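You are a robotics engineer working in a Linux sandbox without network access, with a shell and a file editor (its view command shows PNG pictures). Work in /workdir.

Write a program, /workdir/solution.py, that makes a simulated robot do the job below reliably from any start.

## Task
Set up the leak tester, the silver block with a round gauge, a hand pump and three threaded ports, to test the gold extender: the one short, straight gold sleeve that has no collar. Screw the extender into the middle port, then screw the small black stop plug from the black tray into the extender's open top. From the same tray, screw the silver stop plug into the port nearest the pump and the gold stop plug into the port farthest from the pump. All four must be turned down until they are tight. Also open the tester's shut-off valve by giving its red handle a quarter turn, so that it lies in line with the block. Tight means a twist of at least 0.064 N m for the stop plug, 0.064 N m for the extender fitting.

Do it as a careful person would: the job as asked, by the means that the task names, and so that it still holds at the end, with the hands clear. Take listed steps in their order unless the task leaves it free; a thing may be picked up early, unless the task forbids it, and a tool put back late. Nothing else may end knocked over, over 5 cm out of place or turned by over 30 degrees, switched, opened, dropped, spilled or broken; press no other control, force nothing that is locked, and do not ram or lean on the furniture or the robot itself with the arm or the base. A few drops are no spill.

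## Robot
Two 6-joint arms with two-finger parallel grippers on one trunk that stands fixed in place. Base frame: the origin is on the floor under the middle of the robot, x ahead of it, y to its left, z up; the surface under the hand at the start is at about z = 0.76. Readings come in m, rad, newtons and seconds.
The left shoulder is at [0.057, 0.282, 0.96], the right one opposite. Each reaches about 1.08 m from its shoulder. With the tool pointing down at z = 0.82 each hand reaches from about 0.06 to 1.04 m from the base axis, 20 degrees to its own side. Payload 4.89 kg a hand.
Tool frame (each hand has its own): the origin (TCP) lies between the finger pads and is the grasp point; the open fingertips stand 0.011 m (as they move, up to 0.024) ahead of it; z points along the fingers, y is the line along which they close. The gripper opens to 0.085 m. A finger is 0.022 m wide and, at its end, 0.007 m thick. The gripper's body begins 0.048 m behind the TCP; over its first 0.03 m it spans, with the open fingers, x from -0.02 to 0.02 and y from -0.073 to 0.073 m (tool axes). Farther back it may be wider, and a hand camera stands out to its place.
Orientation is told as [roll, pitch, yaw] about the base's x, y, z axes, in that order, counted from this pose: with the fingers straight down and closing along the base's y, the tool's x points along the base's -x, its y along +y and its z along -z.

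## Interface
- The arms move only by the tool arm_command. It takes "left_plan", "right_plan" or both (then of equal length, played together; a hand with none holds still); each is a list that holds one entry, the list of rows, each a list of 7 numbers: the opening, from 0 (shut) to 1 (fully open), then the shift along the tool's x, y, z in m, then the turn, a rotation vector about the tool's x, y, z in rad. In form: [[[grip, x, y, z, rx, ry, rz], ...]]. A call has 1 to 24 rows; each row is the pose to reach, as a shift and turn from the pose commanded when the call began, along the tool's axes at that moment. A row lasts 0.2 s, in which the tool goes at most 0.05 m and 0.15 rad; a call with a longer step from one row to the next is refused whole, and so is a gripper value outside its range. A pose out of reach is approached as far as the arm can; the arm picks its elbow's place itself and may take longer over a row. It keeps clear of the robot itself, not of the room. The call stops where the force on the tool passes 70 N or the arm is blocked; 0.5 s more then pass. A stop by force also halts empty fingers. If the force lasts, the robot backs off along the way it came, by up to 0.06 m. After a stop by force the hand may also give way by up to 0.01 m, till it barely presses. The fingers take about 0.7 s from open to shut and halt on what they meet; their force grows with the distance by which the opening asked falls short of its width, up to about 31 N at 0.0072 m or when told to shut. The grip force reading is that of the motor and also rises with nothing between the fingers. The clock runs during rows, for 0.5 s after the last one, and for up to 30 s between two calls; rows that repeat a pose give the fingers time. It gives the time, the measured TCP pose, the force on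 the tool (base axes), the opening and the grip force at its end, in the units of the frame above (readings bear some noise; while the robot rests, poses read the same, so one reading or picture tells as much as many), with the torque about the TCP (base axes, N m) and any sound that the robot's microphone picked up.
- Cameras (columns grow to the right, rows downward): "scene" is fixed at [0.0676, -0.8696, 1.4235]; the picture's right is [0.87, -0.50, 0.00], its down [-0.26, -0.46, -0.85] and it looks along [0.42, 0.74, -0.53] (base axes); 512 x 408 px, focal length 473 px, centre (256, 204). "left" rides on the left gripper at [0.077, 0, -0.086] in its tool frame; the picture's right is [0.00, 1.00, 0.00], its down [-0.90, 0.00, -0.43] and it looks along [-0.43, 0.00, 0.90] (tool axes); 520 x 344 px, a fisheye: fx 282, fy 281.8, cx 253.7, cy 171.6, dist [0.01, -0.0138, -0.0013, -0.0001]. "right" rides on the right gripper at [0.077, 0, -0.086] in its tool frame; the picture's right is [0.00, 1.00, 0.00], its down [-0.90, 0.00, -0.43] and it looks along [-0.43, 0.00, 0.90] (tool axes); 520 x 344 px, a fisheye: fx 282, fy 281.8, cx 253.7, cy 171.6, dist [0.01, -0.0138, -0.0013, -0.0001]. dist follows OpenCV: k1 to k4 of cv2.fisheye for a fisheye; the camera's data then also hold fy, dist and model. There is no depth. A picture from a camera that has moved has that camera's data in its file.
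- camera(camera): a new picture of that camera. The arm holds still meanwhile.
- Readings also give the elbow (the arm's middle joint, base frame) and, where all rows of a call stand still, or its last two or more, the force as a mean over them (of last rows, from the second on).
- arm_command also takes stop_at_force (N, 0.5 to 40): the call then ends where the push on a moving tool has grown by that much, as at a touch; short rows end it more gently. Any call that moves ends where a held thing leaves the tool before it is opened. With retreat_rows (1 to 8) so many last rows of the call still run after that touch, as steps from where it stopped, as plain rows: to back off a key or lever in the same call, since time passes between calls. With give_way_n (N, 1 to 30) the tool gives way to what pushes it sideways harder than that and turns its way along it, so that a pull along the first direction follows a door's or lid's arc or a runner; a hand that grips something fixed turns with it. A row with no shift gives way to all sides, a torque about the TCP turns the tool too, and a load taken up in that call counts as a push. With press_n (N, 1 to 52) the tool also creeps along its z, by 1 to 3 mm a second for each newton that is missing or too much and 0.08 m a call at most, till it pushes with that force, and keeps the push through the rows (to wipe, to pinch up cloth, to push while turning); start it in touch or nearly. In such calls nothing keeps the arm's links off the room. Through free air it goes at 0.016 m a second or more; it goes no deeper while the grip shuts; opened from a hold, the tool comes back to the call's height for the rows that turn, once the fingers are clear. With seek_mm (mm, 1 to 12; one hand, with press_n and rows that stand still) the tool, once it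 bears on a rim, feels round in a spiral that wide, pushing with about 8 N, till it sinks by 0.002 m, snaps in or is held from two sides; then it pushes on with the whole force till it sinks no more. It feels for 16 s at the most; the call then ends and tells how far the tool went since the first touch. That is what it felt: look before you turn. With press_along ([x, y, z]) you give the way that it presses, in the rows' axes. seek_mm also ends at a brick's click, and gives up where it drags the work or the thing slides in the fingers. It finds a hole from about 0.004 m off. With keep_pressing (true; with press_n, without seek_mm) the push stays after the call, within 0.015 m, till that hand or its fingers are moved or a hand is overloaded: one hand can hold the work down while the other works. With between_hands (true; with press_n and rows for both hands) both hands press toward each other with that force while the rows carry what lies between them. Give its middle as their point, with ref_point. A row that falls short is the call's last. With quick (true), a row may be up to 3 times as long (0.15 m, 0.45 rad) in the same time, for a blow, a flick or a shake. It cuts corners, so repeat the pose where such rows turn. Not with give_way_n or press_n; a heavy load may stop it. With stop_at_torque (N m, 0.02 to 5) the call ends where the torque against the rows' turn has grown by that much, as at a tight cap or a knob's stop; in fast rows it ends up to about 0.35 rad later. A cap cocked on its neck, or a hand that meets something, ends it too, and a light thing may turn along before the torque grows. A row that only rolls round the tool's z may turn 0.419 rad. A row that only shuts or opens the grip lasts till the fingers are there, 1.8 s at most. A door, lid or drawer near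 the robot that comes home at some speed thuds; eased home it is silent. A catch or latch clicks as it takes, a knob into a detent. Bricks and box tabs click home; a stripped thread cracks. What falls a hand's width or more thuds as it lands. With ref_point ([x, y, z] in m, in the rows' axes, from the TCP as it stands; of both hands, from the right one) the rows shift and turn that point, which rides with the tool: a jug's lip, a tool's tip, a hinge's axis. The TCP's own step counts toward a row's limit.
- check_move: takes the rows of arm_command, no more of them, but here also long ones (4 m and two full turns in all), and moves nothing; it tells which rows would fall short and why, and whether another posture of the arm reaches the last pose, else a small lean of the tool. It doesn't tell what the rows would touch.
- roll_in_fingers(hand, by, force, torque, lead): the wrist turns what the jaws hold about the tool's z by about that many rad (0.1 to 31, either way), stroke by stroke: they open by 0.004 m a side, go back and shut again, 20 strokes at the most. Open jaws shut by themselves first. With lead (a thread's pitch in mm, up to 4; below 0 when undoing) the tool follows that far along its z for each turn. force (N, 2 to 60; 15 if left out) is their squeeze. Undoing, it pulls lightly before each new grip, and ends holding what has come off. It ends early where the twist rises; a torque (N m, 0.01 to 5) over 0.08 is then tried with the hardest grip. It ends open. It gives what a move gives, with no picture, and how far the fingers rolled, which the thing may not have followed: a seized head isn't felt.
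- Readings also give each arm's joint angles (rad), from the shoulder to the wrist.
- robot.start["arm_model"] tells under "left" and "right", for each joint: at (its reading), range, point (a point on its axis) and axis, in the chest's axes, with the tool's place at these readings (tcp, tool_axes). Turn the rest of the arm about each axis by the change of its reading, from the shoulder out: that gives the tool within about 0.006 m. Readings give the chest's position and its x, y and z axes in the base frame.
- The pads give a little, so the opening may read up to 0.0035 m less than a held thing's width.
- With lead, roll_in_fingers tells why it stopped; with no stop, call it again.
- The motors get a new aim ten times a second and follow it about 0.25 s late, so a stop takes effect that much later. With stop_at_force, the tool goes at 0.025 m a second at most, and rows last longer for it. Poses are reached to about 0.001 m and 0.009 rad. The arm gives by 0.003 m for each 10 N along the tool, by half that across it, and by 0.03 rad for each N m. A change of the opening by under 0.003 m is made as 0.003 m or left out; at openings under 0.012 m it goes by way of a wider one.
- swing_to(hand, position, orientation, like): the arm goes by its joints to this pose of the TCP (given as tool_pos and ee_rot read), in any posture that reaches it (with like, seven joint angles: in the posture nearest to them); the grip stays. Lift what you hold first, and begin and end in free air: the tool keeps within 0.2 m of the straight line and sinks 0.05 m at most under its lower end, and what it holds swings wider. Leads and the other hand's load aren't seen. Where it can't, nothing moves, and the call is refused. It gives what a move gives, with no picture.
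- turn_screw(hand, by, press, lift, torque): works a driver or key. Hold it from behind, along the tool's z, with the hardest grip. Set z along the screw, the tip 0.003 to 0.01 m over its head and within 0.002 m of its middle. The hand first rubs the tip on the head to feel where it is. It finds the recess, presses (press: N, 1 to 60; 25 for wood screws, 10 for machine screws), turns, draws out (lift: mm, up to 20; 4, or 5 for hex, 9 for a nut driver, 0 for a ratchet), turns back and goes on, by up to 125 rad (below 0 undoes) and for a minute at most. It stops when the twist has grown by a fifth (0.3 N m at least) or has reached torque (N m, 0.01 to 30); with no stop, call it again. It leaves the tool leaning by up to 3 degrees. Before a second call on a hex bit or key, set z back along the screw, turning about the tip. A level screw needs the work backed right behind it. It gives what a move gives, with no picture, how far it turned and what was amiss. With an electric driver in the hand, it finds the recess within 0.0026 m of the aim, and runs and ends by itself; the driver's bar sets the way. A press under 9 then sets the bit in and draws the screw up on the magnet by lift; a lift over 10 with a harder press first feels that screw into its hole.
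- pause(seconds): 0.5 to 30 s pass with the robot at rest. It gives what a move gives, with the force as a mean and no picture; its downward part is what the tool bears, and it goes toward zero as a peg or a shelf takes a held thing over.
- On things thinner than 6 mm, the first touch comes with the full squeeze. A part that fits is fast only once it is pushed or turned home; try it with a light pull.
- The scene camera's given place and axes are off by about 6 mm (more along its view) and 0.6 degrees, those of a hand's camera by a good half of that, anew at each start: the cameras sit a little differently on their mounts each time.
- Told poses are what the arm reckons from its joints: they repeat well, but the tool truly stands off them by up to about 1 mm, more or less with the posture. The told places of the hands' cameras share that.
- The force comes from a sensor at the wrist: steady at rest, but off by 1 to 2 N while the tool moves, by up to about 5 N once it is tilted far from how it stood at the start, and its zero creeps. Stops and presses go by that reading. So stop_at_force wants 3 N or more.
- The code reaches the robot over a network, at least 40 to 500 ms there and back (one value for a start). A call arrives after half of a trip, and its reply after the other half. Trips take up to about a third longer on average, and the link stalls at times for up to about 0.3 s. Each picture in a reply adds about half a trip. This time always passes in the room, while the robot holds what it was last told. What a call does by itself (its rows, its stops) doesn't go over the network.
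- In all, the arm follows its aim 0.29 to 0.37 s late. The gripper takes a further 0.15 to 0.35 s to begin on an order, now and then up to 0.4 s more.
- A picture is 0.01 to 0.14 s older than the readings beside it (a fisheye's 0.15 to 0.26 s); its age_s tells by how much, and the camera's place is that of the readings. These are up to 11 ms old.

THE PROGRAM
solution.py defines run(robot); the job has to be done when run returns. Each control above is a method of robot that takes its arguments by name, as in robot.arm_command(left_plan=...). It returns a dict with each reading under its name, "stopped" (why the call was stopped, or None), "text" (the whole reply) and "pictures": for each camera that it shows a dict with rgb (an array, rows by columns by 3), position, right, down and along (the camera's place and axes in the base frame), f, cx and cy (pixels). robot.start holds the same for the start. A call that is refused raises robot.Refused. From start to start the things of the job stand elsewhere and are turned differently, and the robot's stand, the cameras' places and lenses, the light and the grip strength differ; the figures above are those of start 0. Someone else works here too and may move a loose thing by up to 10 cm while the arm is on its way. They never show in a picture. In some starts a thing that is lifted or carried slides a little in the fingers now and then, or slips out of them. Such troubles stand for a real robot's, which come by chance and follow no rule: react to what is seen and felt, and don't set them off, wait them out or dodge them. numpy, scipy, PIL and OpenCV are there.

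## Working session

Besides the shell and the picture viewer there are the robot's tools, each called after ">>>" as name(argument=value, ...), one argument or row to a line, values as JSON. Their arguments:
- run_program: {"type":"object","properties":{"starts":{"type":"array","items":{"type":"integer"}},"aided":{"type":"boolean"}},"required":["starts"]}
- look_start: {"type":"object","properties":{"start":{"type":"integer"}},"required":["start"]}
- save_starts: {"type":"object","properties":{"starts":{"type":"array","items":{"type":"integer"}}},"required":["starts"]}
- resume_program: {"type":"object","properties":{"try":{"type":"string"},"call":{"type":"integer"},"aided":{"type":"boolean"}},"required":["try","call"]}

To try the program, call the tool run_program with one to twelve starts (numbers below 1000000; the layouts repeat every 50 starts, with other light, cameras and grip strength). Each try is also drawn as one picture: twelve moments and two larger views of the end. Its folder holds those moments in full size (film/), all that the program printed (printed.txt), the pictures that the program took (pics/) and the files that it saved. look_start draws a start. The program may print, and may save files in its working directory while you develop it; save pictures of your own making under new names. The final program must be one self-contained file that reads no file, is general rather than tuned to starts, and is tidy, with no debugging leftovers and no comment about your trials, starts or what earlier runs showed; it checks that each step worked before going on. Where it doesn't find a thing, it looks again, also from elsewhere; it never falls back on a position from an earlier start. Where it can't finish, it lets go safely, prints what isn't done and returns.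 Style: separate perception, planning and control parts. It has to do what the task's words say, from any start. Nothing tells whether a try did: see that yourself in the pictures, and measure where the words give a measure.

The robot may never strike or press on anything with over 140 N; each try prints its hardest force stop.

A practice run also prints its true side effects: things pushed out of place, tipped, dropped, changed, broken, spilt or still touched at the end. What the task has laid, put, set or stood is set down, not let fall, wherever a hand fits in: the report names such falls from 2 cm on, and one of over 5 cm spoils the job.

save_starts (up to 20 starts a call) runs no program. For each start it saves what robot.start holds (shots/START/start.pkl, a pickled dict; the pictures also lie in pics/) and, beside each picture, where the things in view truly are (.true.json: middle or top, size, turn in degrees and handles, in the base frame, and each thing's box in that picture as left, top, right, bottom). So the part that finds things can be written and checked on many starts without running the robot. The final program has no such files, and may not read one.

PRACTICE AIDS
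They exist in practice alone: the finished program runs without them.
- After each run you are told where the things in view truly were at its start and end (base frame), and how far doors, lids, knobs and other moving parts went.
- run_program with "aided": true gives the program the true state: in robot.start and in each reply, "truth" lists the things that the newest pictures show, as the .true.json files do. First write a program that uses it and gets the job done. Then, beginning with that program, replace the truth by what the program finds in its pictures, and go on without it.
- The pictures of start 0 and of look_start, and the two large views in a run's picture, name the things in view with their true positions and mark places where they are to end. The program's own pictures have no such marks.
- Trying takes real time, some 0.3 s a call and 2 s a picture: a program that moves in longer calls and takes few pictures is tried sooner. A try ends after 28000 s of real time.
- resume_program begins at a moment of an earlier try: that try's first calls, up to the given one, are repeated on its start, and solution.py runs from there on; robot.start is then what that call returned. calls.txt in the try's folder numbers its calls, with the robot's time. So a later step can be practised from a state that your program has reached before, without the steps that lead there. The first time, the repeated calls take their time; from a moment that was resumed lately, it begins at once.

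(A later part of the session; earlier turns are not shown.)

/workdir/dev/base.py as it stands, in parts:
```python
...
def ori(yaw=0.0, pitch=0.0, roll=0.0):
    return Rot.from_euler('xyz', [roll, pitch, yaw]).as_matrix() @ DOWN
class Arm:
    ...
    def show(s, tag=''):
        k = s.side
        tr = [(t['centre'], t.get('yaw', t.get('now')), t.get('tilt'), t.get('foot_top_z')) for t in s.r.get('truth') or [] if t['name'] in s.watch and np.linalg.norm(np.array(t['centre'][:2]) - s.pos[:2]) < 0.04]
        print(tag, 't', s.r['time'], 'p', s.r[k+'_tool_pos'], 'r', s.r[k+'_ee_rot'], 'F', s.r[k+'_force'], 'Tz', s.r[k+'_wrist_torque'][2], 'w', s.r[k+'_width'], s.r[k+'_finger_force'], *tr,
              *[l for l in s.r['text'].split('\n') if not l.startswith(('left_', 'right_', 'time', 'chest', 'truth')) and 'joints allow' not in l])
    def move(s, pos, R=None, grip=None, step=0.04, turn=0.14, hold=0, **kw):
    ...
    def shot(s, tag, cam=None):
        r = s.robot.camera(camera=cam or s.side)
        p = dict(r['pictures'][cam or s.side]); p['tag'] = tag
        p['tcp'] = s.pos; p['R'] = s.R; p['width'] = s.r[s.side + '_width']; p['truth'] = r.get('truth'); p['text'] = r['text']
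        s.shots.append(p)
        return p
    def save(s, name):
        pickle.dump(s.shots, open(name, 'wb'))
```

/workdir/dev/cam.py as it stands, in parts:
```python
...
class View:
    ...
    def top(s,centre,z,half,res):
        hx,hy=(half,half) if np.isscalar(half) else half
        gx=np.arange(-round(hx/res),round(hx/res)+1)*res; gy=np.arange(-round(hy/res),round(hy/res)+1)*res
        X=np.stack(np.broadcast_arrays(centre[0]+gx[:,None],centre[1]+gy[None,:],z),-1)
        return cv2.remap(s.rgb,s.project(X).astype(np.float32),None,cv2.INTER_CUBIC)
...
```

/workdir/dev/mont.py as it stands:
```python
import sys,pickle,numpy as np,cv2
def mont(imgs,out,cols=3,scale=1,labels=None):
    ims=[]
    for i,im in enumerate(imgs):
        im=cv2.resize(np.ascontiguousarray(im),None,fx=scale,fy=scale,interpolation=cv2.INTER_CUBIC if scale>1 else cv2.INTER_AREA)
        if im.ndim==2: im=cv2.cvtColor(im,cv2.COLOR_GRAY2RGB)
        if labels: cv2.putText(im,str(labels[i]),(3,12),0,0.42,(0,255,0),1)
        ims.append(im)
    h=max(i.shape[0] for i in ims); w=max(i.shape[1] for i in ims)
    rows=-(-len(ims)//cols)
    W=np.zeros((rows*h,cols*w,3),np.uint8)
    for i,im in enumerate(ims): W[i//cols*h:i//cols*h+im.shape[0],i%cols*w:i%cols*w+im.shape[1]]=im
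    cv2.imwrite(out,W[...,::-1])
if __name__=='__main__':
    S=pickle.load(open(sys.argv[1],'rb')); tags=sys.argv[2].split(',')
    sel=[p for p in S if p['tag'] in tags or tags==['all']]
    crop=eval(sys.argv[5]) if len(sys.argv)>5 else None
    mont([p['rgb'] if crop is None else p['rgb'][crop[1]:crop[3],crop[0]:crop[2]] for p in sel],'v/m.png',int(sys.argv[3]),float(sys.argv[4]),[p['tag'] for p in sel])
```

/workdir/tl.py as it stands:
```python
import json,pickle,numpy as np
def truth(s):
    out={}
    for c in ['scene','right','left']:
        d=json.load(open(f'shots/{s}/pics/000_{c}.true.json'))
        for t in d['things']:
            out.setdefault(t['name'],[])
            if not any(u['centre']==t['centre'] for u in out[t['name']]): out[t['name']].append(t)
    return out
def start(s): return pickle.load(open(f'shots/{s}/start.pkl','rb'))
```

```bash
cd /workdir && grep -ci "crack\|sound\|heard" runs/00[6-9]_start1/printed.txt
cat > dev/e8.py <<'EOF'
def run(robot):
    P = np.array([0.545, 0.155, 0]); V = P + [0.038, 0.08, 0]
    a = Arm(robot, 'left'); a.watch = ['shut-off valve']
    R = ori(0, -0.6)
    edge = R @ np.array([-0.011, 0, 0.0235])
    at = lambda x, y, z=0.814: V + [x, y, z] - edge
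    a.move(at(-0.03, 0.012, 0.88), R, 0.0)
    a.move(at(-0.03, 0.013, 0.835), R, hold=1); a.shot('v0')
    a.move(at(-0.009, 0.013), step=0.004, stop_at_force=5); a.show('in'); a.shot('v1')
    for ang in range(0, 91, 15):
        t = np.radians(ang); r, h = 0.010, 0.0035
        x, y = -r * np.cos(t) - h * np.sin(t), -r * np.sin(t) + h * np.cos(t)
        a.move(at(x, y + 0.007), step=0.002, hold=2); a.show('arc %d' % ang)
    for k in range(5):
        a.move(a.cp + [0.001, 0, 0], hold=2); a.show('push')
    a.shot('v2'); a.shot('sc', 'scene')
    a.move(at(-0.015, -0.003, 0.82), step=0.004)
    a.move(at(-0.03, 0.0, 0.88)); a.show()
    a.move(V + [-0.07, -0.02, 0.9], ori(0), 1.0, hold=1); a.shot('v3')
    a.save('shots.pkl')
EOF
sed -i 's/s.pos\[:2\]) < 0.04/s.pos[:2]) < 0.06/' dev/base.py
cat dev/base.py dev/e8.py > solution.py
```

```text
runs/006_start1/printed.txt:0
runs/007_start1/printed.txt:0
runs/008_start1/printed.txt:0
runs/009_start1/printed.txt:0
```

>>> resume_program(
  try="008_start1",
  call=99,
  aided=true,
)

```text
start 1: the program ran to its end; ended at 270 s after 23 calls; force stops 0; side effects: none; picture: runs/010_start1/film.png
truly, at the start (base frame, m): second test port middle [0.545, 0.155, 0.796], turned -90.0 degrees; extender fitting middle [0.523, -0.272, 0.77], turned 70.0 degrees; first test port middle [0.545, 0.201, 0.796], turned -90.0 degrees; third test port middle [0.545, 0.109, 0.796], turned -90.0 degrees; shut-off valve middle [0.583, 0.235, 0.809], turned to 90.0 degrees (shut 0.0, open 90.0); air pump plunger middle [0.583, 0.273, 0.92], slid to -0.0 (shut 0.0, open 0.05); elbow fitting swivel middle [0.566, -0.154, 0.769], turned to -0.0 degrees (shut 0.0, open 360.0); elbow fitting swivel middle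 [0.566, -0.174, 0.769], turned to -0.0 degrees (shut 0.0, open 360.0); elbow fitting middle [0.581, -0.156, 0.769], turned -90.0 degrees; elbow fitting middle [0.581, -0.175, 0.769], turned -90.0 degrees; elbow fitting swivel middle [0.568, -0.194, 0.769], turned to -0.0 degrees (shut 0.0, open 360.0); poly bag middle [0.569, -0.118, 0.77], turned -90.0 degrees; elbow fitting middle [0.583, -0.195, 0.769], turned -88.0 degrees; elbow fitting swivel middle [0.604, -0.152, 0.769], turned to -0.0 degrees (shut 0.0, open 360.0); elbow fitting swivel middle [0.604, -0.171, 0.769], turned to 0.0 degrees (shut 0.0, open 360.0); elbow fitting middle [0.619, -0.152, 0.77], turned -45.0 degrees
truly, at the end (base frame, m): second test port middle [0.545, 0.155, 0.796], turned -90.0 degrees; extender fitting middle [0.545, 0.155, 0.807], turned 72.0 degrees; first test port middle [0.545, 0.201, 0.796], turned -90.0 degrees; third test port middle [0.545, 0.109, 0.796], turned -90.0 degrees; shut-off valve middle [0.583, 0.235, 0.809], turned to 0.0 degrees (shut 0.0, open 90.0); air pump plunger middle [0.583, 0.273, 0.92], slid to -0.0 (shut 0.0, open 0.05); pressure needle middle [0.578, 0.171, 0.834], turned to -0.0 degrees (shut 0.0, open 265.0); vent button middle [0.59, 0.107, 0.792], slid to -0.0 (shut 0.0, open 0.003); stop plug middle [0.395, 0.09, 0.769], turned -9.0 degrees; funnel middle [0.705, 0.295, 0.822], turned -90.0 degrees; stop plug middle [0.379, 0.07, 0.769], turned -72.0 degrees; plug tray middle [0.4, 0.05, 0.767], turned -90.0 degrees; radiator middle [0.575, 0.444, 0.778], turned -87.0 degrees; stop plug middle [0.397, 0.011, 0.769], turned -37.0 degrees; bottle cap middle [0.82, 0.235, 0.943], turned -102.0 degrees; distilled water bottle middle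 [0.82, 0.235, 0.854], turned -102.0 degrees
truly, parts that move: shut-off valve turns from 0 (shut) to 90 (open) degrees: 90 at the start, -0 to 90 on the way, 0 at the end; air pump plunger slides from 0 (shut) to 50 (open) mm: -0 at the start, -0 to -0 on the way, -0 at the end; elbow fitting swivel turns from 0 (shut) to 360 (open) degrees: -0 at the start, -0 to -0 on the way, -0 at the end; elbow fitting swivel turns from 0 (shut) to 360 (open) degrees: -0 at the start, -0 to -0 on the way, -0 at the end; elbow fitting swivel turns from 0 (shut) to 360 (open) degrees: -0 at the start, -0 to -0 on the way, -0 at the end; elbow fitting swivel turns from 0 (shut) to 360 (open) degrees: -0 at the start, -0 to -0 on the way, -0 at the end; elbow fitting swivel turns from 0 (shut) to 360 (open) degrees: 0 at the start, 0 to 0 on the way, 0 at the end; pressure needle turns from 0 (shut) to 265 (open) degrees: -0 at the start, -0 to -0 on the way, -0 at the end
in t 240.4 p [0.5518, 0.2488, 0.8274] r [0.003, -0.602, -0.003] F [0.0, 1.4, 0.7] Tz -0.18 w 0.0 27.0 ([0.583, 0.235, 0.809], 87.7, None, None)
arc 0 t 242.8 p [0.5508, 0.2463, 0.8275] r [0.005, -0.602, -0.003] F [1.1, 4.0, 1.1] Tz -0.17 w 0.0 27.1 ([0.583, 0.235, 0.809], 80.2, None, None)
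arc 15 t 244.7 p [0.5505, 0.2437, 0.8277] r [0.005, -0.602, -0.002] F [0.5, 4.4, 0.5] Tz -0.18 w 0.0 27.6 ([0.583, 0.235, 0.809], 71.9, None, None)
arc 30 t 246.5 p [0.5503, 0.2404, 0.8277] r [0.003, -0.602, -0.003] F [-0.8, 1.3, -0.2] Tz -0.19 w 0.0 27.2 ([0.583, 0.235, 0.809], 66.0, None, None)
arc 45 t 248.4 p [0.5506, 0.2388, 0.8277] r [0.005, -0.602, -0.003] F [-1.3, 3.2, 0.2] Tz -0.17 w 0.0 27.4 ([0.583, 0.235, 0.809], 61.4, None, None)
arc 60 t 250.2 p [0.5516, 0.2364, 0.8278] r [0.007, -0.6, -0.004] F [-3.3, 3.4, 0.6] Tz -0.15 w 0.0 26.8 ([0.583, 0.235, 0.809], 52.1, None, None)
arc 75 t 252.1 p [0.5534, 0.2342, 0.8278] r [0.005, -0.598, -0.005] F [-5.0, 2.4, 0.4] Tz -0.21 w 0.0 27.4 ([0.583, 0.235, 0.809], 36.8, None, None)
arc 90 t 253.9 p [0.5556, 0.2326, 0.8275] r [0.006, -0.597, -0.007] F [-6.7, 0.2, 0.8] Tz -0.2 w 0.0 26.7 ([0.583, 0.235, 0.809], 19.0, None, None)
push t 255.6 p [0.5563, 0.2319, 0.8277] r [0.004, -0.597, -0.007] F [-7.5, 0.1, 1.0] Tz -0.22 w 0.0 26.9 ([0.583, 0.235, 0.809], 11.9, None, None)
push t 257.3 p [0.5565, 0.2319, 0.8277] r [0.004, -0.597, -0.007] F [-8.7, -1.3, 1.0] Tz -0.26 w 0.0 27.1 ([0.583, 0.235, 0.809], 10.0, None, None)
push t 258.9 p [0.5571, 0.2318, 0.8277] r [0.001, -0.595, -0.007] F [-10.3, -2.3, 1.1] Tz -0.26 w 0.0 24.7 ([0.583, 0.235, 0.809], 2.2, None, None)
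push t 260.5 p [0.5572, 0.2317, 0.8277] r [0.003, -0.595, -0.007] F [-12.0, -1.4, 1.6] Tz -0.23 w 0.0 25.0 ([0.583, 0.235, 0.809], 0.8, None, None)
push t 262.2 p [0.5573, 0.2317, 0.8278] r [0.004, -0.593, -0.007] F [-15.0, -0.8, 1.5] Tz -0.22 w 0.0 24.7 ([0.583, 0.235, 0.809], -0.0, None, None)
 t 266.8 p [0.5308, 0.2358, 0.8931] r [0.003, -0.602, -0.004] F [0.2, 1.3, 0.2] Tz -0.19 w 0.0 26.7 ([0.583, 0.235, 0.809], 0.0, None, None)
```

```bash
cd /workdir && python3 dev/mont.py runs/010_start1/shots.pkl all 3 1
```

```text
(no output)
```

View /workdir/v/m.png

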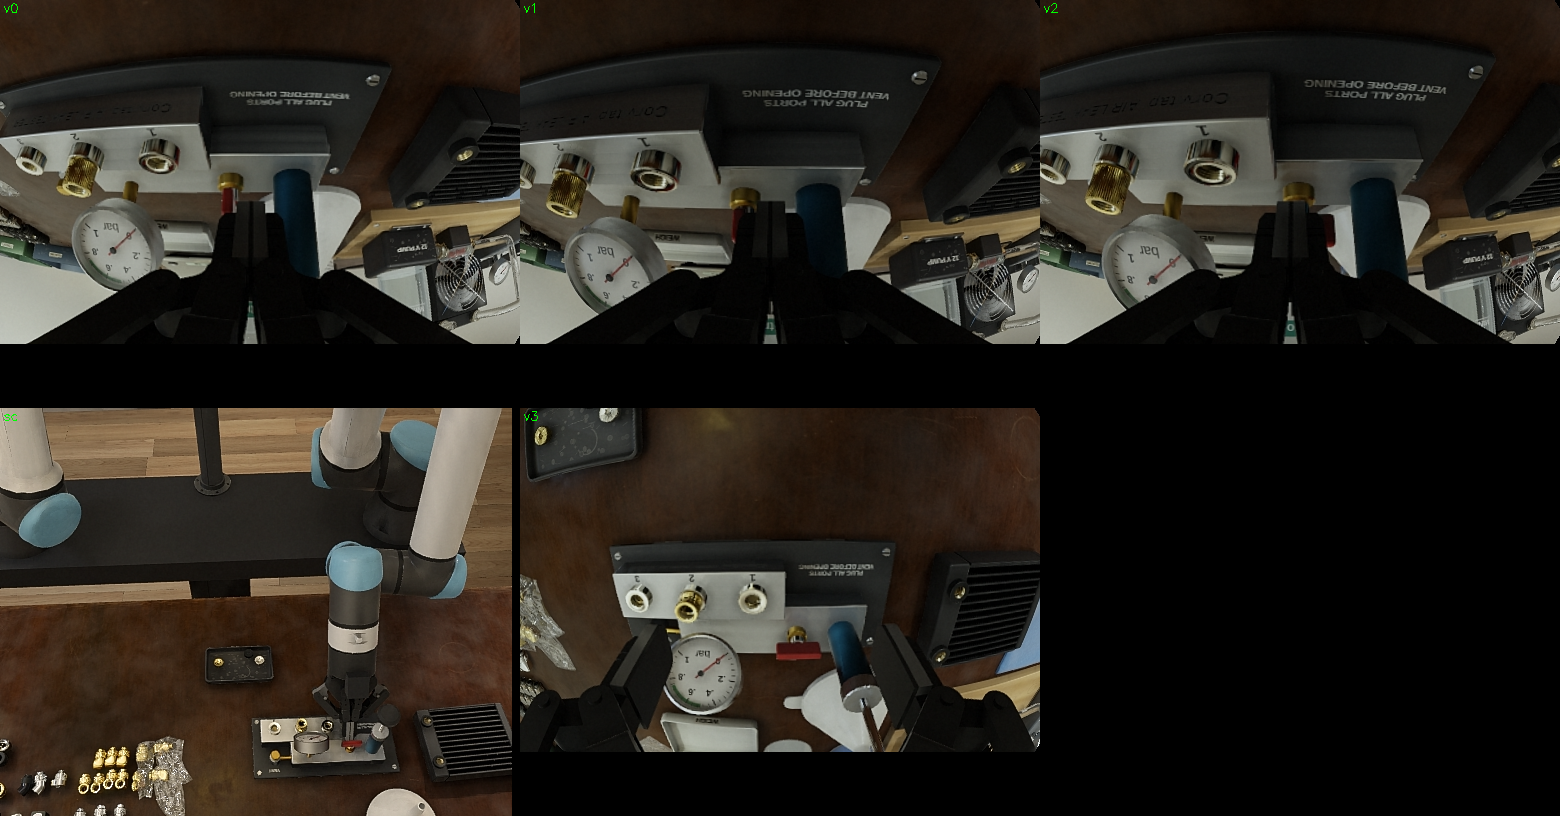

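```bash
cd /workdir
cat > dev/e9.py <<'EOF'
def run(robot):
    T = {t['name']: t for t in robot.start['truth']}
    P = np.array(T['second test port']['centre']); P[2] = 0
    E = np.array(T['extender fitting']['centre']); E[2] = 0
    a = Arm(robot, 'left'); b = Arm(robot, 'right'); b.shots = a.shots
    def look(h, tag, pos, yaw=0, pitch=0, g=1):
        h.move(pos, ori(yaw, pitch), g, hold=2)
        if np.linalg.norm(h.pos - h.cp) > 0.003:
            h.show('SHORT ' + tag); h.cp = h.pos; h.cR = h.R
        p = h.shot(tag); p['P'] = P; p['side'] = h.side
        for t in p['truth']:
            if t['name'] == 'extender fitting':
                if np.linalg.norm(E[:2] - t['centre'][:2]) > 0.002: print('extender moved', tag, E, t['centre'])
                E[:2] = t['centre'][:2]
    look(b, 'Rs0', [0.45, -0.25, 1.04])
    look(a, 'Ls0', [0.44, 0.17, 1.04])
    if P[0] > 0.6:
        look(b, 'Rs1', [0.68, -0.25, 1.04])
        look(a, 'Ls1', [0.66, 0.17, 1.04])
    a.move([0.42, 0.5, 1.08])
    look(b, 'Rc0', E + [0, 0, 0.88])
    look(b, 'Rc1', E + [0, 0, 0.88], 1.3)
    look(b, 'Rc2', E + [0, 0, 0.88], -1.3)
    look(b, 'Re0', E + [0, 0, 0.83])
    look(b, 'Re1', E + [0, 0, 0.82], 0.8, g=0.45)
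    b.move(b.cp + [0, 0, 0.06])
    look(b, 'Rd0', P + [0.06, -0.33, 0.86])
    look(b, 'Rd1', P + [0.07, -0.54, 0.86])
    b.move([0.42, -0.6, 1.08])
    look(a, 'Lt0', P + [-0.03, 0.02, 0.96])
    look(a, 'Lt1', P + [-0.04, 0.02, 0.87])
    look(a, 'Lp1', P + [0, 0.046, 0.865], 0.4, g=0.25)
    look(a, 'Lp2', P + [0, 0.0, 0.865], 0.0, g=0.25)
    look(a, 'Lt2', P + [-0.04, 0.0, 0.845])
    Y = P + [-0.145, -0.105, 0]
    look(a, 'Lc0', Y + [0, 0, 0.88])
    look(a, 'Lc1', Y + [0, 0, 0.88], 1.3)
    look(a, 'Lc2', Y + [0, 0, 0.88], -1.3)
    look(a, 'Ly0', Y + [-0.01, 0, 0.83])
    look(a, 'Ly1', P + [-0.166, -0.085, 0.815], 0.0, g=0.6)
    look(a, 'Ly2', P + [-0.15, -0.065, 0.815], 1.1, g=0.6)
    a.move(a.cp + [0, 0, 0.1])
    a.save('data.pkl')
EOF
cat dev/base.py dev/e9.py > solution.py
```

```text
(no output)
```

>>> run_program(
  starts=[0,9,15,25],
  aided=true,
)

```text
start 0: the program ran to its end; ended at 81 s after 44 calls; force stops 0; side effects: none; picture: runs/011_start0/film.png
truly, at the start (base frame, m): second test port middle [0.545, 0.105, 0.796], turned -90.0 degrees; extender fitting middle [0.52, -0.508, 0.77], turned 77.0 degrees; first test port middle [0.545, 0.151, 0.796], turned -90.0 degrees; third test port middle [0.545, 0.059, 0.796], turned -90.0 degrees; shut-off valve middle [0.583, 0.185, 0.809], turned to 90.0 degrees (shut 0.0, open 90.0); air pump plunger middle [0.583, 0.223, 0.92], slid to -0.0 (shut 0.0, open 0.05); reservoir cap middle [0.78, 0.395, 0.946], turned -90.0 degrees; bottle cap middle [0.82, 0.185, 0.943], turned -102.0 degrees; elbow fitting middle [0.619, -0.221, 0.77], turned -67.0 degrees; elbow fitting middle [0.625, -0.242, 0.77], turned -56.0 degrees; elbow fitting middle [0.619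, -0.202, 0.77], turned -45.0 degrees; bottle cap middle [0.84, 0.28, 0.943], turned -80.0 degrees; elbow fitting swivel middle [0.604, -0.221, 0.769], turned to 0.0 degrees (shut 0.0, open 360.0); elbow fitting swivel middle [0.609, -0.241, 0.769], turned to 0.0 degrees (shut 0.0, open 360.0); elbow fitting swivel middle [0.604, -0.202, 0.769], turned to -0.0 degrees (shut 0.0, open 360.0); elbow fitting middle [0.625, -0.263, 0.77], turned 32.0 degrees
truly, at the end (base frame, m): second test port middle [0.545, 0.105, 0.796], turned -90.0 degrees; extender fitting middle [0.52, -0.508, 0.77], turned 77.0 degrees; first test port middle [0.545, 0.151, 0.796], turned -90.0 degrees; third test port middle [0.545, 0.059, 0.796], turned -90.0 degrees; shut-off valve middle [0.583, 0.185, 0.809], turned to 90.0 degrees (shut 0.0, open 90.0); stop plug middle [0.395, 0.04, 0.769], turned -9.0 degrees; stop plug middle [0.379, 0.02, 0.769], turned -72.0 degrees; plug tray middle [0.4, 0.0, 0.767], turned -90.0 degrees; stop plug middle [0.397, -0.039, 0.769], turned -37.0 degrees; pressure needle middle [0.578, 0.121, 0.834], turned to -0.0 degrees (shut 0.0, open 265.0); vent button middle [0.59, 0.057, 0.792], slid to -0.0 (shut 0.0, open 0.003); air pump plunger middle [0.583, 0.223, 0.92], slid to -0.0 (shut 0.0, open 0.05); poly bag middle [0.58, -0.118, 0.769], turned -90.0 degrees; poly bag middle [0.569, -0.168, 0.77], turned -90.0 degrees; poly bag middle [0.633, -0.123, 0.772], turned -90.0 degrees; elbow fitting swivel middle [0.566, -0.204, 0.769], turned to -0.0 degrees (shut 0.0, open 360.0)
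truly, parts that move: shut-off valve turns from 0 (shut) to 90 (open) degrees: 90 at the start, 90 to 90 on the way, 90 at the end; air pump plunger slides from 0 (shut) to 50 (open) mm: -0 at the start, -0 to -0 on the way, -0 at the end; elbow fitting swivel turns from 0 (shut) to 360 (open) degrees: 0 at the start, 0 to 0 on the way, 0 at the end; elbow fitting swivel turns from 0 (shut) to 360 (open) degrees: 0 at the start, 0 to 0 on the way, 0 at the end; elbow fitting swivel turns from 0 (shut) to 360 (open) degrees: -0 at the start, -0 to -0 on the way, -0 at the end; elbow fitting swivel turns from 0 (shut) to 360 (open) degrees: -0 at the start, -0 to -0 on the way, -0 at the end; elbow fitting swivel turns from 0 (shut) to 360 (open) degrees: -0 at the start, -0 to -0 on the way, -0 at the end; elbow fitting swivel turns from 0 (shut) to 360 (open) degrees: -0 at the start, -0 to -0 on the way, -0 at the end

start 9: the program ran to its end; ended at 81 s after 48 calls; force stops 0; side effects: none; picture: runs/011_start9/film.png
truly, at the start (base frame, m): second test port middle [0.795, 0.155, 0.796], turned -90.0 degrees; extender fitting middle [0.807, -0.307, 0.77], turned 127.0 degrees; first test port middle [0.795, 0.201, 0.796], turned -90.0 degrees; third test port middle [0.795, 0.109, 0.796], turned -90.0 degrees; shut-off valve middle [0.833, 0.235, 0.809], turned to 90.0 degrees (shut 0.0, open 90.0); air pump plunger middle [0.833, 0.273, 0.92], slid to -0.0 (shut 0.0, open 0.05); elbow fitting swivel middle [0.816, -0.174, 0.769], turned to -0.0 degrees (shut 0.0, open 360.0); elbow fitting swivel middle [0.818, -0.194, 0.769], turned to -0.0 degrees (shut 0.0, open 360.0); stop plug middle [0.647, 0.011, 0.769], turned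 -37.0 degrees; elbow fitting swivel middle [0.816, -0.154, 0.769], turned to -0.0 degrees (shut 0.0, open 360.0); elbow fitting middle [0.831, -0.175, 0.769], turned -90.0 degrees; elbow fitting middle [0.833, -0.195, 0.769], turned -88.0 degrees; elbow fitting middle [0.831, -0.156, 0.769], turned -90.0 degrees; poly bag middle [0.819, -0.118, 0.77], turned -90.0 degrees; stop plug middle [0.645, 0.09, 0.769], turned -9.0 degrees; fitting collar middle [0.796, -0.364, 0.774], turned 74.0 degrees
truly, at the end (base frame, m): second test port middle [0.795, 0.155, 0.796], turned -90.0 degrees; extender fitting middle [0.807, -0.307, 0.77], turned 127.0 degrees; first test port middle [0.795, 0.201, 0.796], turned -90.0 degrees; third test port middle [0.795, 0.109, 0.796], turned -90.0 degrees; shut-off valve middle [0.833, 0.235, 0.809], turned to 90.0 degrees (shut 0.0, open 90.0); stop plug middle [0.645, 0.09, 0.769], turned -9.0 degrees; stop plug middle [0.629, 0.07, 0.769], turned -72.0 degrees; plug tray middle [0.65, 0.05, 0.767], turned -90.0 degrees; stop plug middle [0.647, 0.011, 0.769], turned -37.0 degrees; pressure needle middle [0.828, 0.171, 0.834], turned to -0.0 degrees (shut 0.0, open 265.0); vent button middle [0.84, 0.107, 0.792], slid to -0.0 (shut 0.0, open 0.003); air pump plunger middle [0.833, 0.273, 0.92], slid to -0.0 (shut 0.0, open 0.05); poly bag middle [0.83, -0.068, 0.769], turned -90.0 degrees; poly bag middle [0.819, -0.118, 0.77], turned -90.0 degrees; poly bag middle [0.883, -0.073, 0.772], turned -90.0 degrees; elbow fitting swivel middle [0.816, -0.154, 0.769], turned to -0.0 degrees (shut 0.0, open 360.0)
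truly, parts that move: shut-off valve turns from 0 (shut) to 90 (open) degrees: 90 at the start, 90 to 90 on the way, 90 at the end; air pump plunger slides from 0 (shut) to 50 (open) mm: -0 at the start, -0 to -0 on the way, -0 at the end; elbow fitting swivel turns from 0 (shut) to 360 (open) degrees: -0 at the start, -0 to -0 on the way, -0 at the end; elbow fitting swivel turns from 0 (shut) to 360 (open) degrees: -0 at the start, -0 to -0 on the way, -0 at the end; elbow fitting swivel turns from 0 (shut) to 360 (open) degrees: -0 at the start, -0 to -0 on the way, -0 at the end; vent button slides from 0 (shut) to 3 (open) mm: -0 at the start, -0 to -0 on the way, -0 at the end; angled fitting swivel turns from 0 (shut) to 360 (open) degrees: 0 at the start, 0 to 0 on the way, 0 at the end; angled fitting swivel turns from 0 (shut) to 360 (open) degrees: 0 at the start, 0 to 0 on the way, 0 at the end

start 15: the program ran to its end; ended at 62 s after 44 calls; force stops 0; side effects: none; picture: runs/011_start15/film.png
truly, at the start (base frame, m): second test port middle [0.495, 0.155, 0.796], turned -90.0 degrees; extender fitting middle [0.665, -0.101, 0.77], turned -6.0 degrees; first test port middle [0.495, 0.201, 0.796], turned -90.0 degrees; third test port middle [0.495, 0.109, 0.796], turned -90.0 degrees; shut-off valve middle [0.533, 0.235, 0.809], turned to 90.0 degrees (shut 0.0, open 90.0); air pump plunger middle [0.533, 0.273, 0.92], slid to -0.0 (shut 0.0, open 0.05); reservoir cap middle [0.73, 0.445, 0.946], turned -90.0 degrees; bottle cap middle [0.79, 0.33, 0.943], turned -80.0 degrees; radiator middle [0.525, 0.445, 0.778], turned -87.0 degrees; elbow fitting middle [0.57, -0.152, 0.77], turned -45.0 degrees; elbow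 fitting swivel middle [0.554, -0.152, 0.769], turned to -0.0 degrees (shut 0.0, open 360.0); poly bag middle [0.569, -0.114, 0.772], turned -91.0 degrees; elbow fitting middle [0.57, -0.171, 0.77], turned -67.0 degrees; elbow fitting middle [0.531, -0.155, 0.769], turned -90.0 degrees; elbow fitting swivel middle [0.554, -0.171, 0.769], turned to 0.0 degrees (shut 0.0, open 360.0); elbow fitting swivel middle [0.516, -0.154, 0.769], turned to -0.0 degrees (shut 0.0, open 360.0)
truly, at the end (base frame, m): second test port middle [0.495, 0.155, 0.796], turned -90.0 degrees; extender fitting middle [0.665, -0.101, 0.77], turned -6.0 degrees; first test port middle [0.495, 0.201, 0.796], turned -90.0 degrees; third test port middle [0.495, 0.109, 0.796], turned -90.0 degrees; shut-off valve middle [0.533, 0.235, 0.809], turned to 90.0 degrees (shut 0.0, open 90.0); stop plug middle [0.345, 0.09, 0.769], turned -9.0 degrees; stop plug middle [0.329, 0.07, 0.769], turned -72.0 degrees; plug tray middle [0.35, 0.05, 0.767], turned -90.0 degrees; stop plug middle [0.347, 0.011, 0.769], turned -37.0 degrees; pressure needle middle [0.528, 0.171, 0.834], turned to -0.0 degrees (shut 0.0, open 265.0); vent button middle [0.54, 0.107, 0.792], slid to -0.0 (shut 0.0, open 0.003); air pump plunger middle [0.533, 0.273, 0.92], slid to -0.0 (shut 0.0, open 0.05); poly bag middle [0.531, -0.068, 0.769], turned -90.0 degrees; poly bag middle [0.519, -0.118, 0.77], turned -90.0 degrees; poly bag middle [0.583, -0.073, 0.772], turned -90.0 degrees; zip bag middle [0.517, -0.542, 0.766], turned -91.0 degrees
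truly, parts that move: shut-off valve turns from 0 (shut) to 90 (open) degrees: 90 at the start, 90 to 90 on the way, 90 at the end; air pump plunger slides from 0 (shut) to 50 (open) mm: -0 at the start, -0 to -0 on the way, -0 at the end; elbow fitting swivel turns from 0 (shut) to 360 (open) degrees: -0 at the start, -0 to -0 on the way, -0 at the end; elbow fitting swivel turns from 0 (shut) to 360 (open) degrees: 0 at the start, 0 to 0 on the way, 0 at the end; elbow fitting swivel turns from 0 (shut) to 360 (open) degrees: -0 at the start, -0 to -0 on the way, -0 at the end; elbow fitting swivel turns from 0 (shut) to 360 (open) degrees: -0 at the start, -0 to -0 on the way, -0 at the end; elbow fitting swivel turns from 0 (shut) to 360 (open) degrees: -0 at the start, -0 to -0 on the way, -0 at the end; offset fitting swivel turns from 0 (shut) to 360 (open) degrees: 0 at the start, 0 to 0 on the way, 0 at the end

start 25: the program ran to its end; ended at 68 s after 48 calls; force stops 0; side effects: none; picture: runs/011_start25/film.png
truly, at the start (base frame, m): second test port middle [0.645, 0.305, 0.796], turned -90.0 degrees; extender fitting middle [0.613, -0.352, 0.77], turned 100.0 degrees; first test port middle [0.645, 0.351, 0.796], turned -90.0 degrees; third test port middle [0.645, 0.259, 0.796], turned -90.0 degrees; shut-off valve middle [0.683, 0.385, 0.809], turned to 90.0 degrees (shut 0.0, open 90.0); elbow fitting swivel middle [0.666, -0.004, 0.769], turned to -0.0 degrees (shut 0.0, open 360.0); poly bag middle [0.669, 0.032, 0.77], turned -90.0 degrees; poly bag middle [0.681, 0.082, 0.769], turned -90.0 degrees; elbow fitting swivel middle [0.666, -0.024, 0.769], turned to -0.0 degrees (shut 0.0, open 360.0); air pump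 plunger middle [0.683, 0.423, 0.92], slid to -0.0 (shut 0.0, open 0.05); elbow fitting middle [0.681, -0.006, 0.769], turned -90.0 degrees; elbow fitting swivel middle [0.668, -0.044, 0.769], turned to -0.0 degrees (shut 0.0, open 360.0); elbow fitting middle [0.681, -0.025, 0.769], turned -90.0 degrees; elbow fitting middle [0.683, -0.045, 0.769], turned -88.0 degrees; elbow fitting swivel middle [0.704, -0.002, 0.769], turned to -0.0 degrees (shut 0.0, open 360.0); stop plug middle [0.497, 0.161, 0.769], turned -37.0 degrees
truly, at the end (base frame, m): second test port middle [0.645, 0.305, 0.796], turned -90.0 degrees; extender fitting middle [0.613, -0.352, 0.77], turned 100.0 degrees; first test port middle [0.645, 0.351, 0.796], turned -90.0 degrees; third test port middle [0.645, 0.259, 0.796], turned -90.0 degrees; shut-off valve middle [0.683, 0.385, 0.809], turned to 90.0 degrees (shut 0.0, open 90.0); stop plug middle [0.495, 0.24, 0.769], turned -9.0 degrees; stop plug middle [0.479, 0.22, 0.769], turned -72.0 degrees; plug tray middle [0.5, 0.2, 0.767], turned -90.0 degrees; stop plug middle [0.497, 0.161, 0.769], turned -37.0 degrees; pressure needle middle [0.678, 0.321, 0.834], turned to -0.0 degrees (shut 0.0, open 265.0); vent button middle [0.69, 0.257, 0.792], slid to -0.0 (shut 0.0, open 0.003); air pump plunger middle [0.683, 0.423, 0.92], slid to -0.0 (shut 0.0, open 0.05); poly bag middle [0.681, 0.082, 0.769], turned -90.0 degrees; poly bag middle [0.669, 0.032, 0.77], turned -90.0 degrees; poly bag middle [0.733, 0.077, 0.772], turned -90.0 degrees; elbow fitting swivel middle [0.666, -0.004, 0.769], turned to -0.0 degrees (shut 0.0, open 360.0)
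truly, parts that move: shut-off valve turns from 0 (shut) to 90 (open) degrees: 90 at the start, 90 to 90 on the way, 90 at the end; elbow fitting swivel turns from 0 (shut) to 360 (open) degrees: -0 at the start, -0 to -0 on the way, -0 at the end; elbow fitting swivel turns from 0 (shut) to 360 (open) degrees: -0 at the start, -0 to -0 on the way, -0 at the end; air pump plunger slides from 0 (shut) to 50 (open) mm: -0 at the start, -0 to -0 on the way, -0 at the end; elbow fitting swivel turns from 0 (shut) to 360 (open) degrees: -0 at the start, -0 to -0 on the way, -0 at the end; elbow fitting swivel turns from 0 (shut) to 360 (open) degrees: -0 at the start, -0 to -0 on the way, -0 at the end; vent button slides from 0 (shut) to 3 (open) mm: -0 at the start, -0 to -0 on the way, -0 at the end; elbow fitting swivel turns from 0 (shut) to 360 (open) degrees: 0 at the start, 0 to 0 on the way, 0 at the end
```

```bash
cd /workdir; cat runs/011_*/printed.txt | cut -c1-250; python3 - <<'EOF'
import sys; sys.path.insert(0,'dev')
from cam import *
from tl import *
from mont import mont
ims=[];lab=[]
for s in range(40):
    st=start(s); P=np.array(truth(s)['second test port'][0]['centre'])
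    v=View(st['pictures']['left']); a=v.top(P+[0.02,0.03,0],0.79,(0.07,0.14),0.0016)
    E=np.array(truth(s)['extender fitting'][0]['centre'])
    v=View(st['pictures']['right']); b=v.top(E+[0.03,0,0],0.78,(0.07,0.1),0.0016)
    ims.append(np.hstack([a,b])); lab.append(s)
mont(ims,'v/m.png',5,1,lab)
print([ (start(s)['pictures']['left']['f'],start(s)['pictures']['left']['rgb'].shape) for s in range(0,40,8)])
EOF
```

```text
[(282.0, (344, 520, 3)), (282.0, (344, 520, 3)), (282.0, (344, 520, 3)), (282.0, (344, 520, 3)), (282.0, (344, 520, 3))]
```

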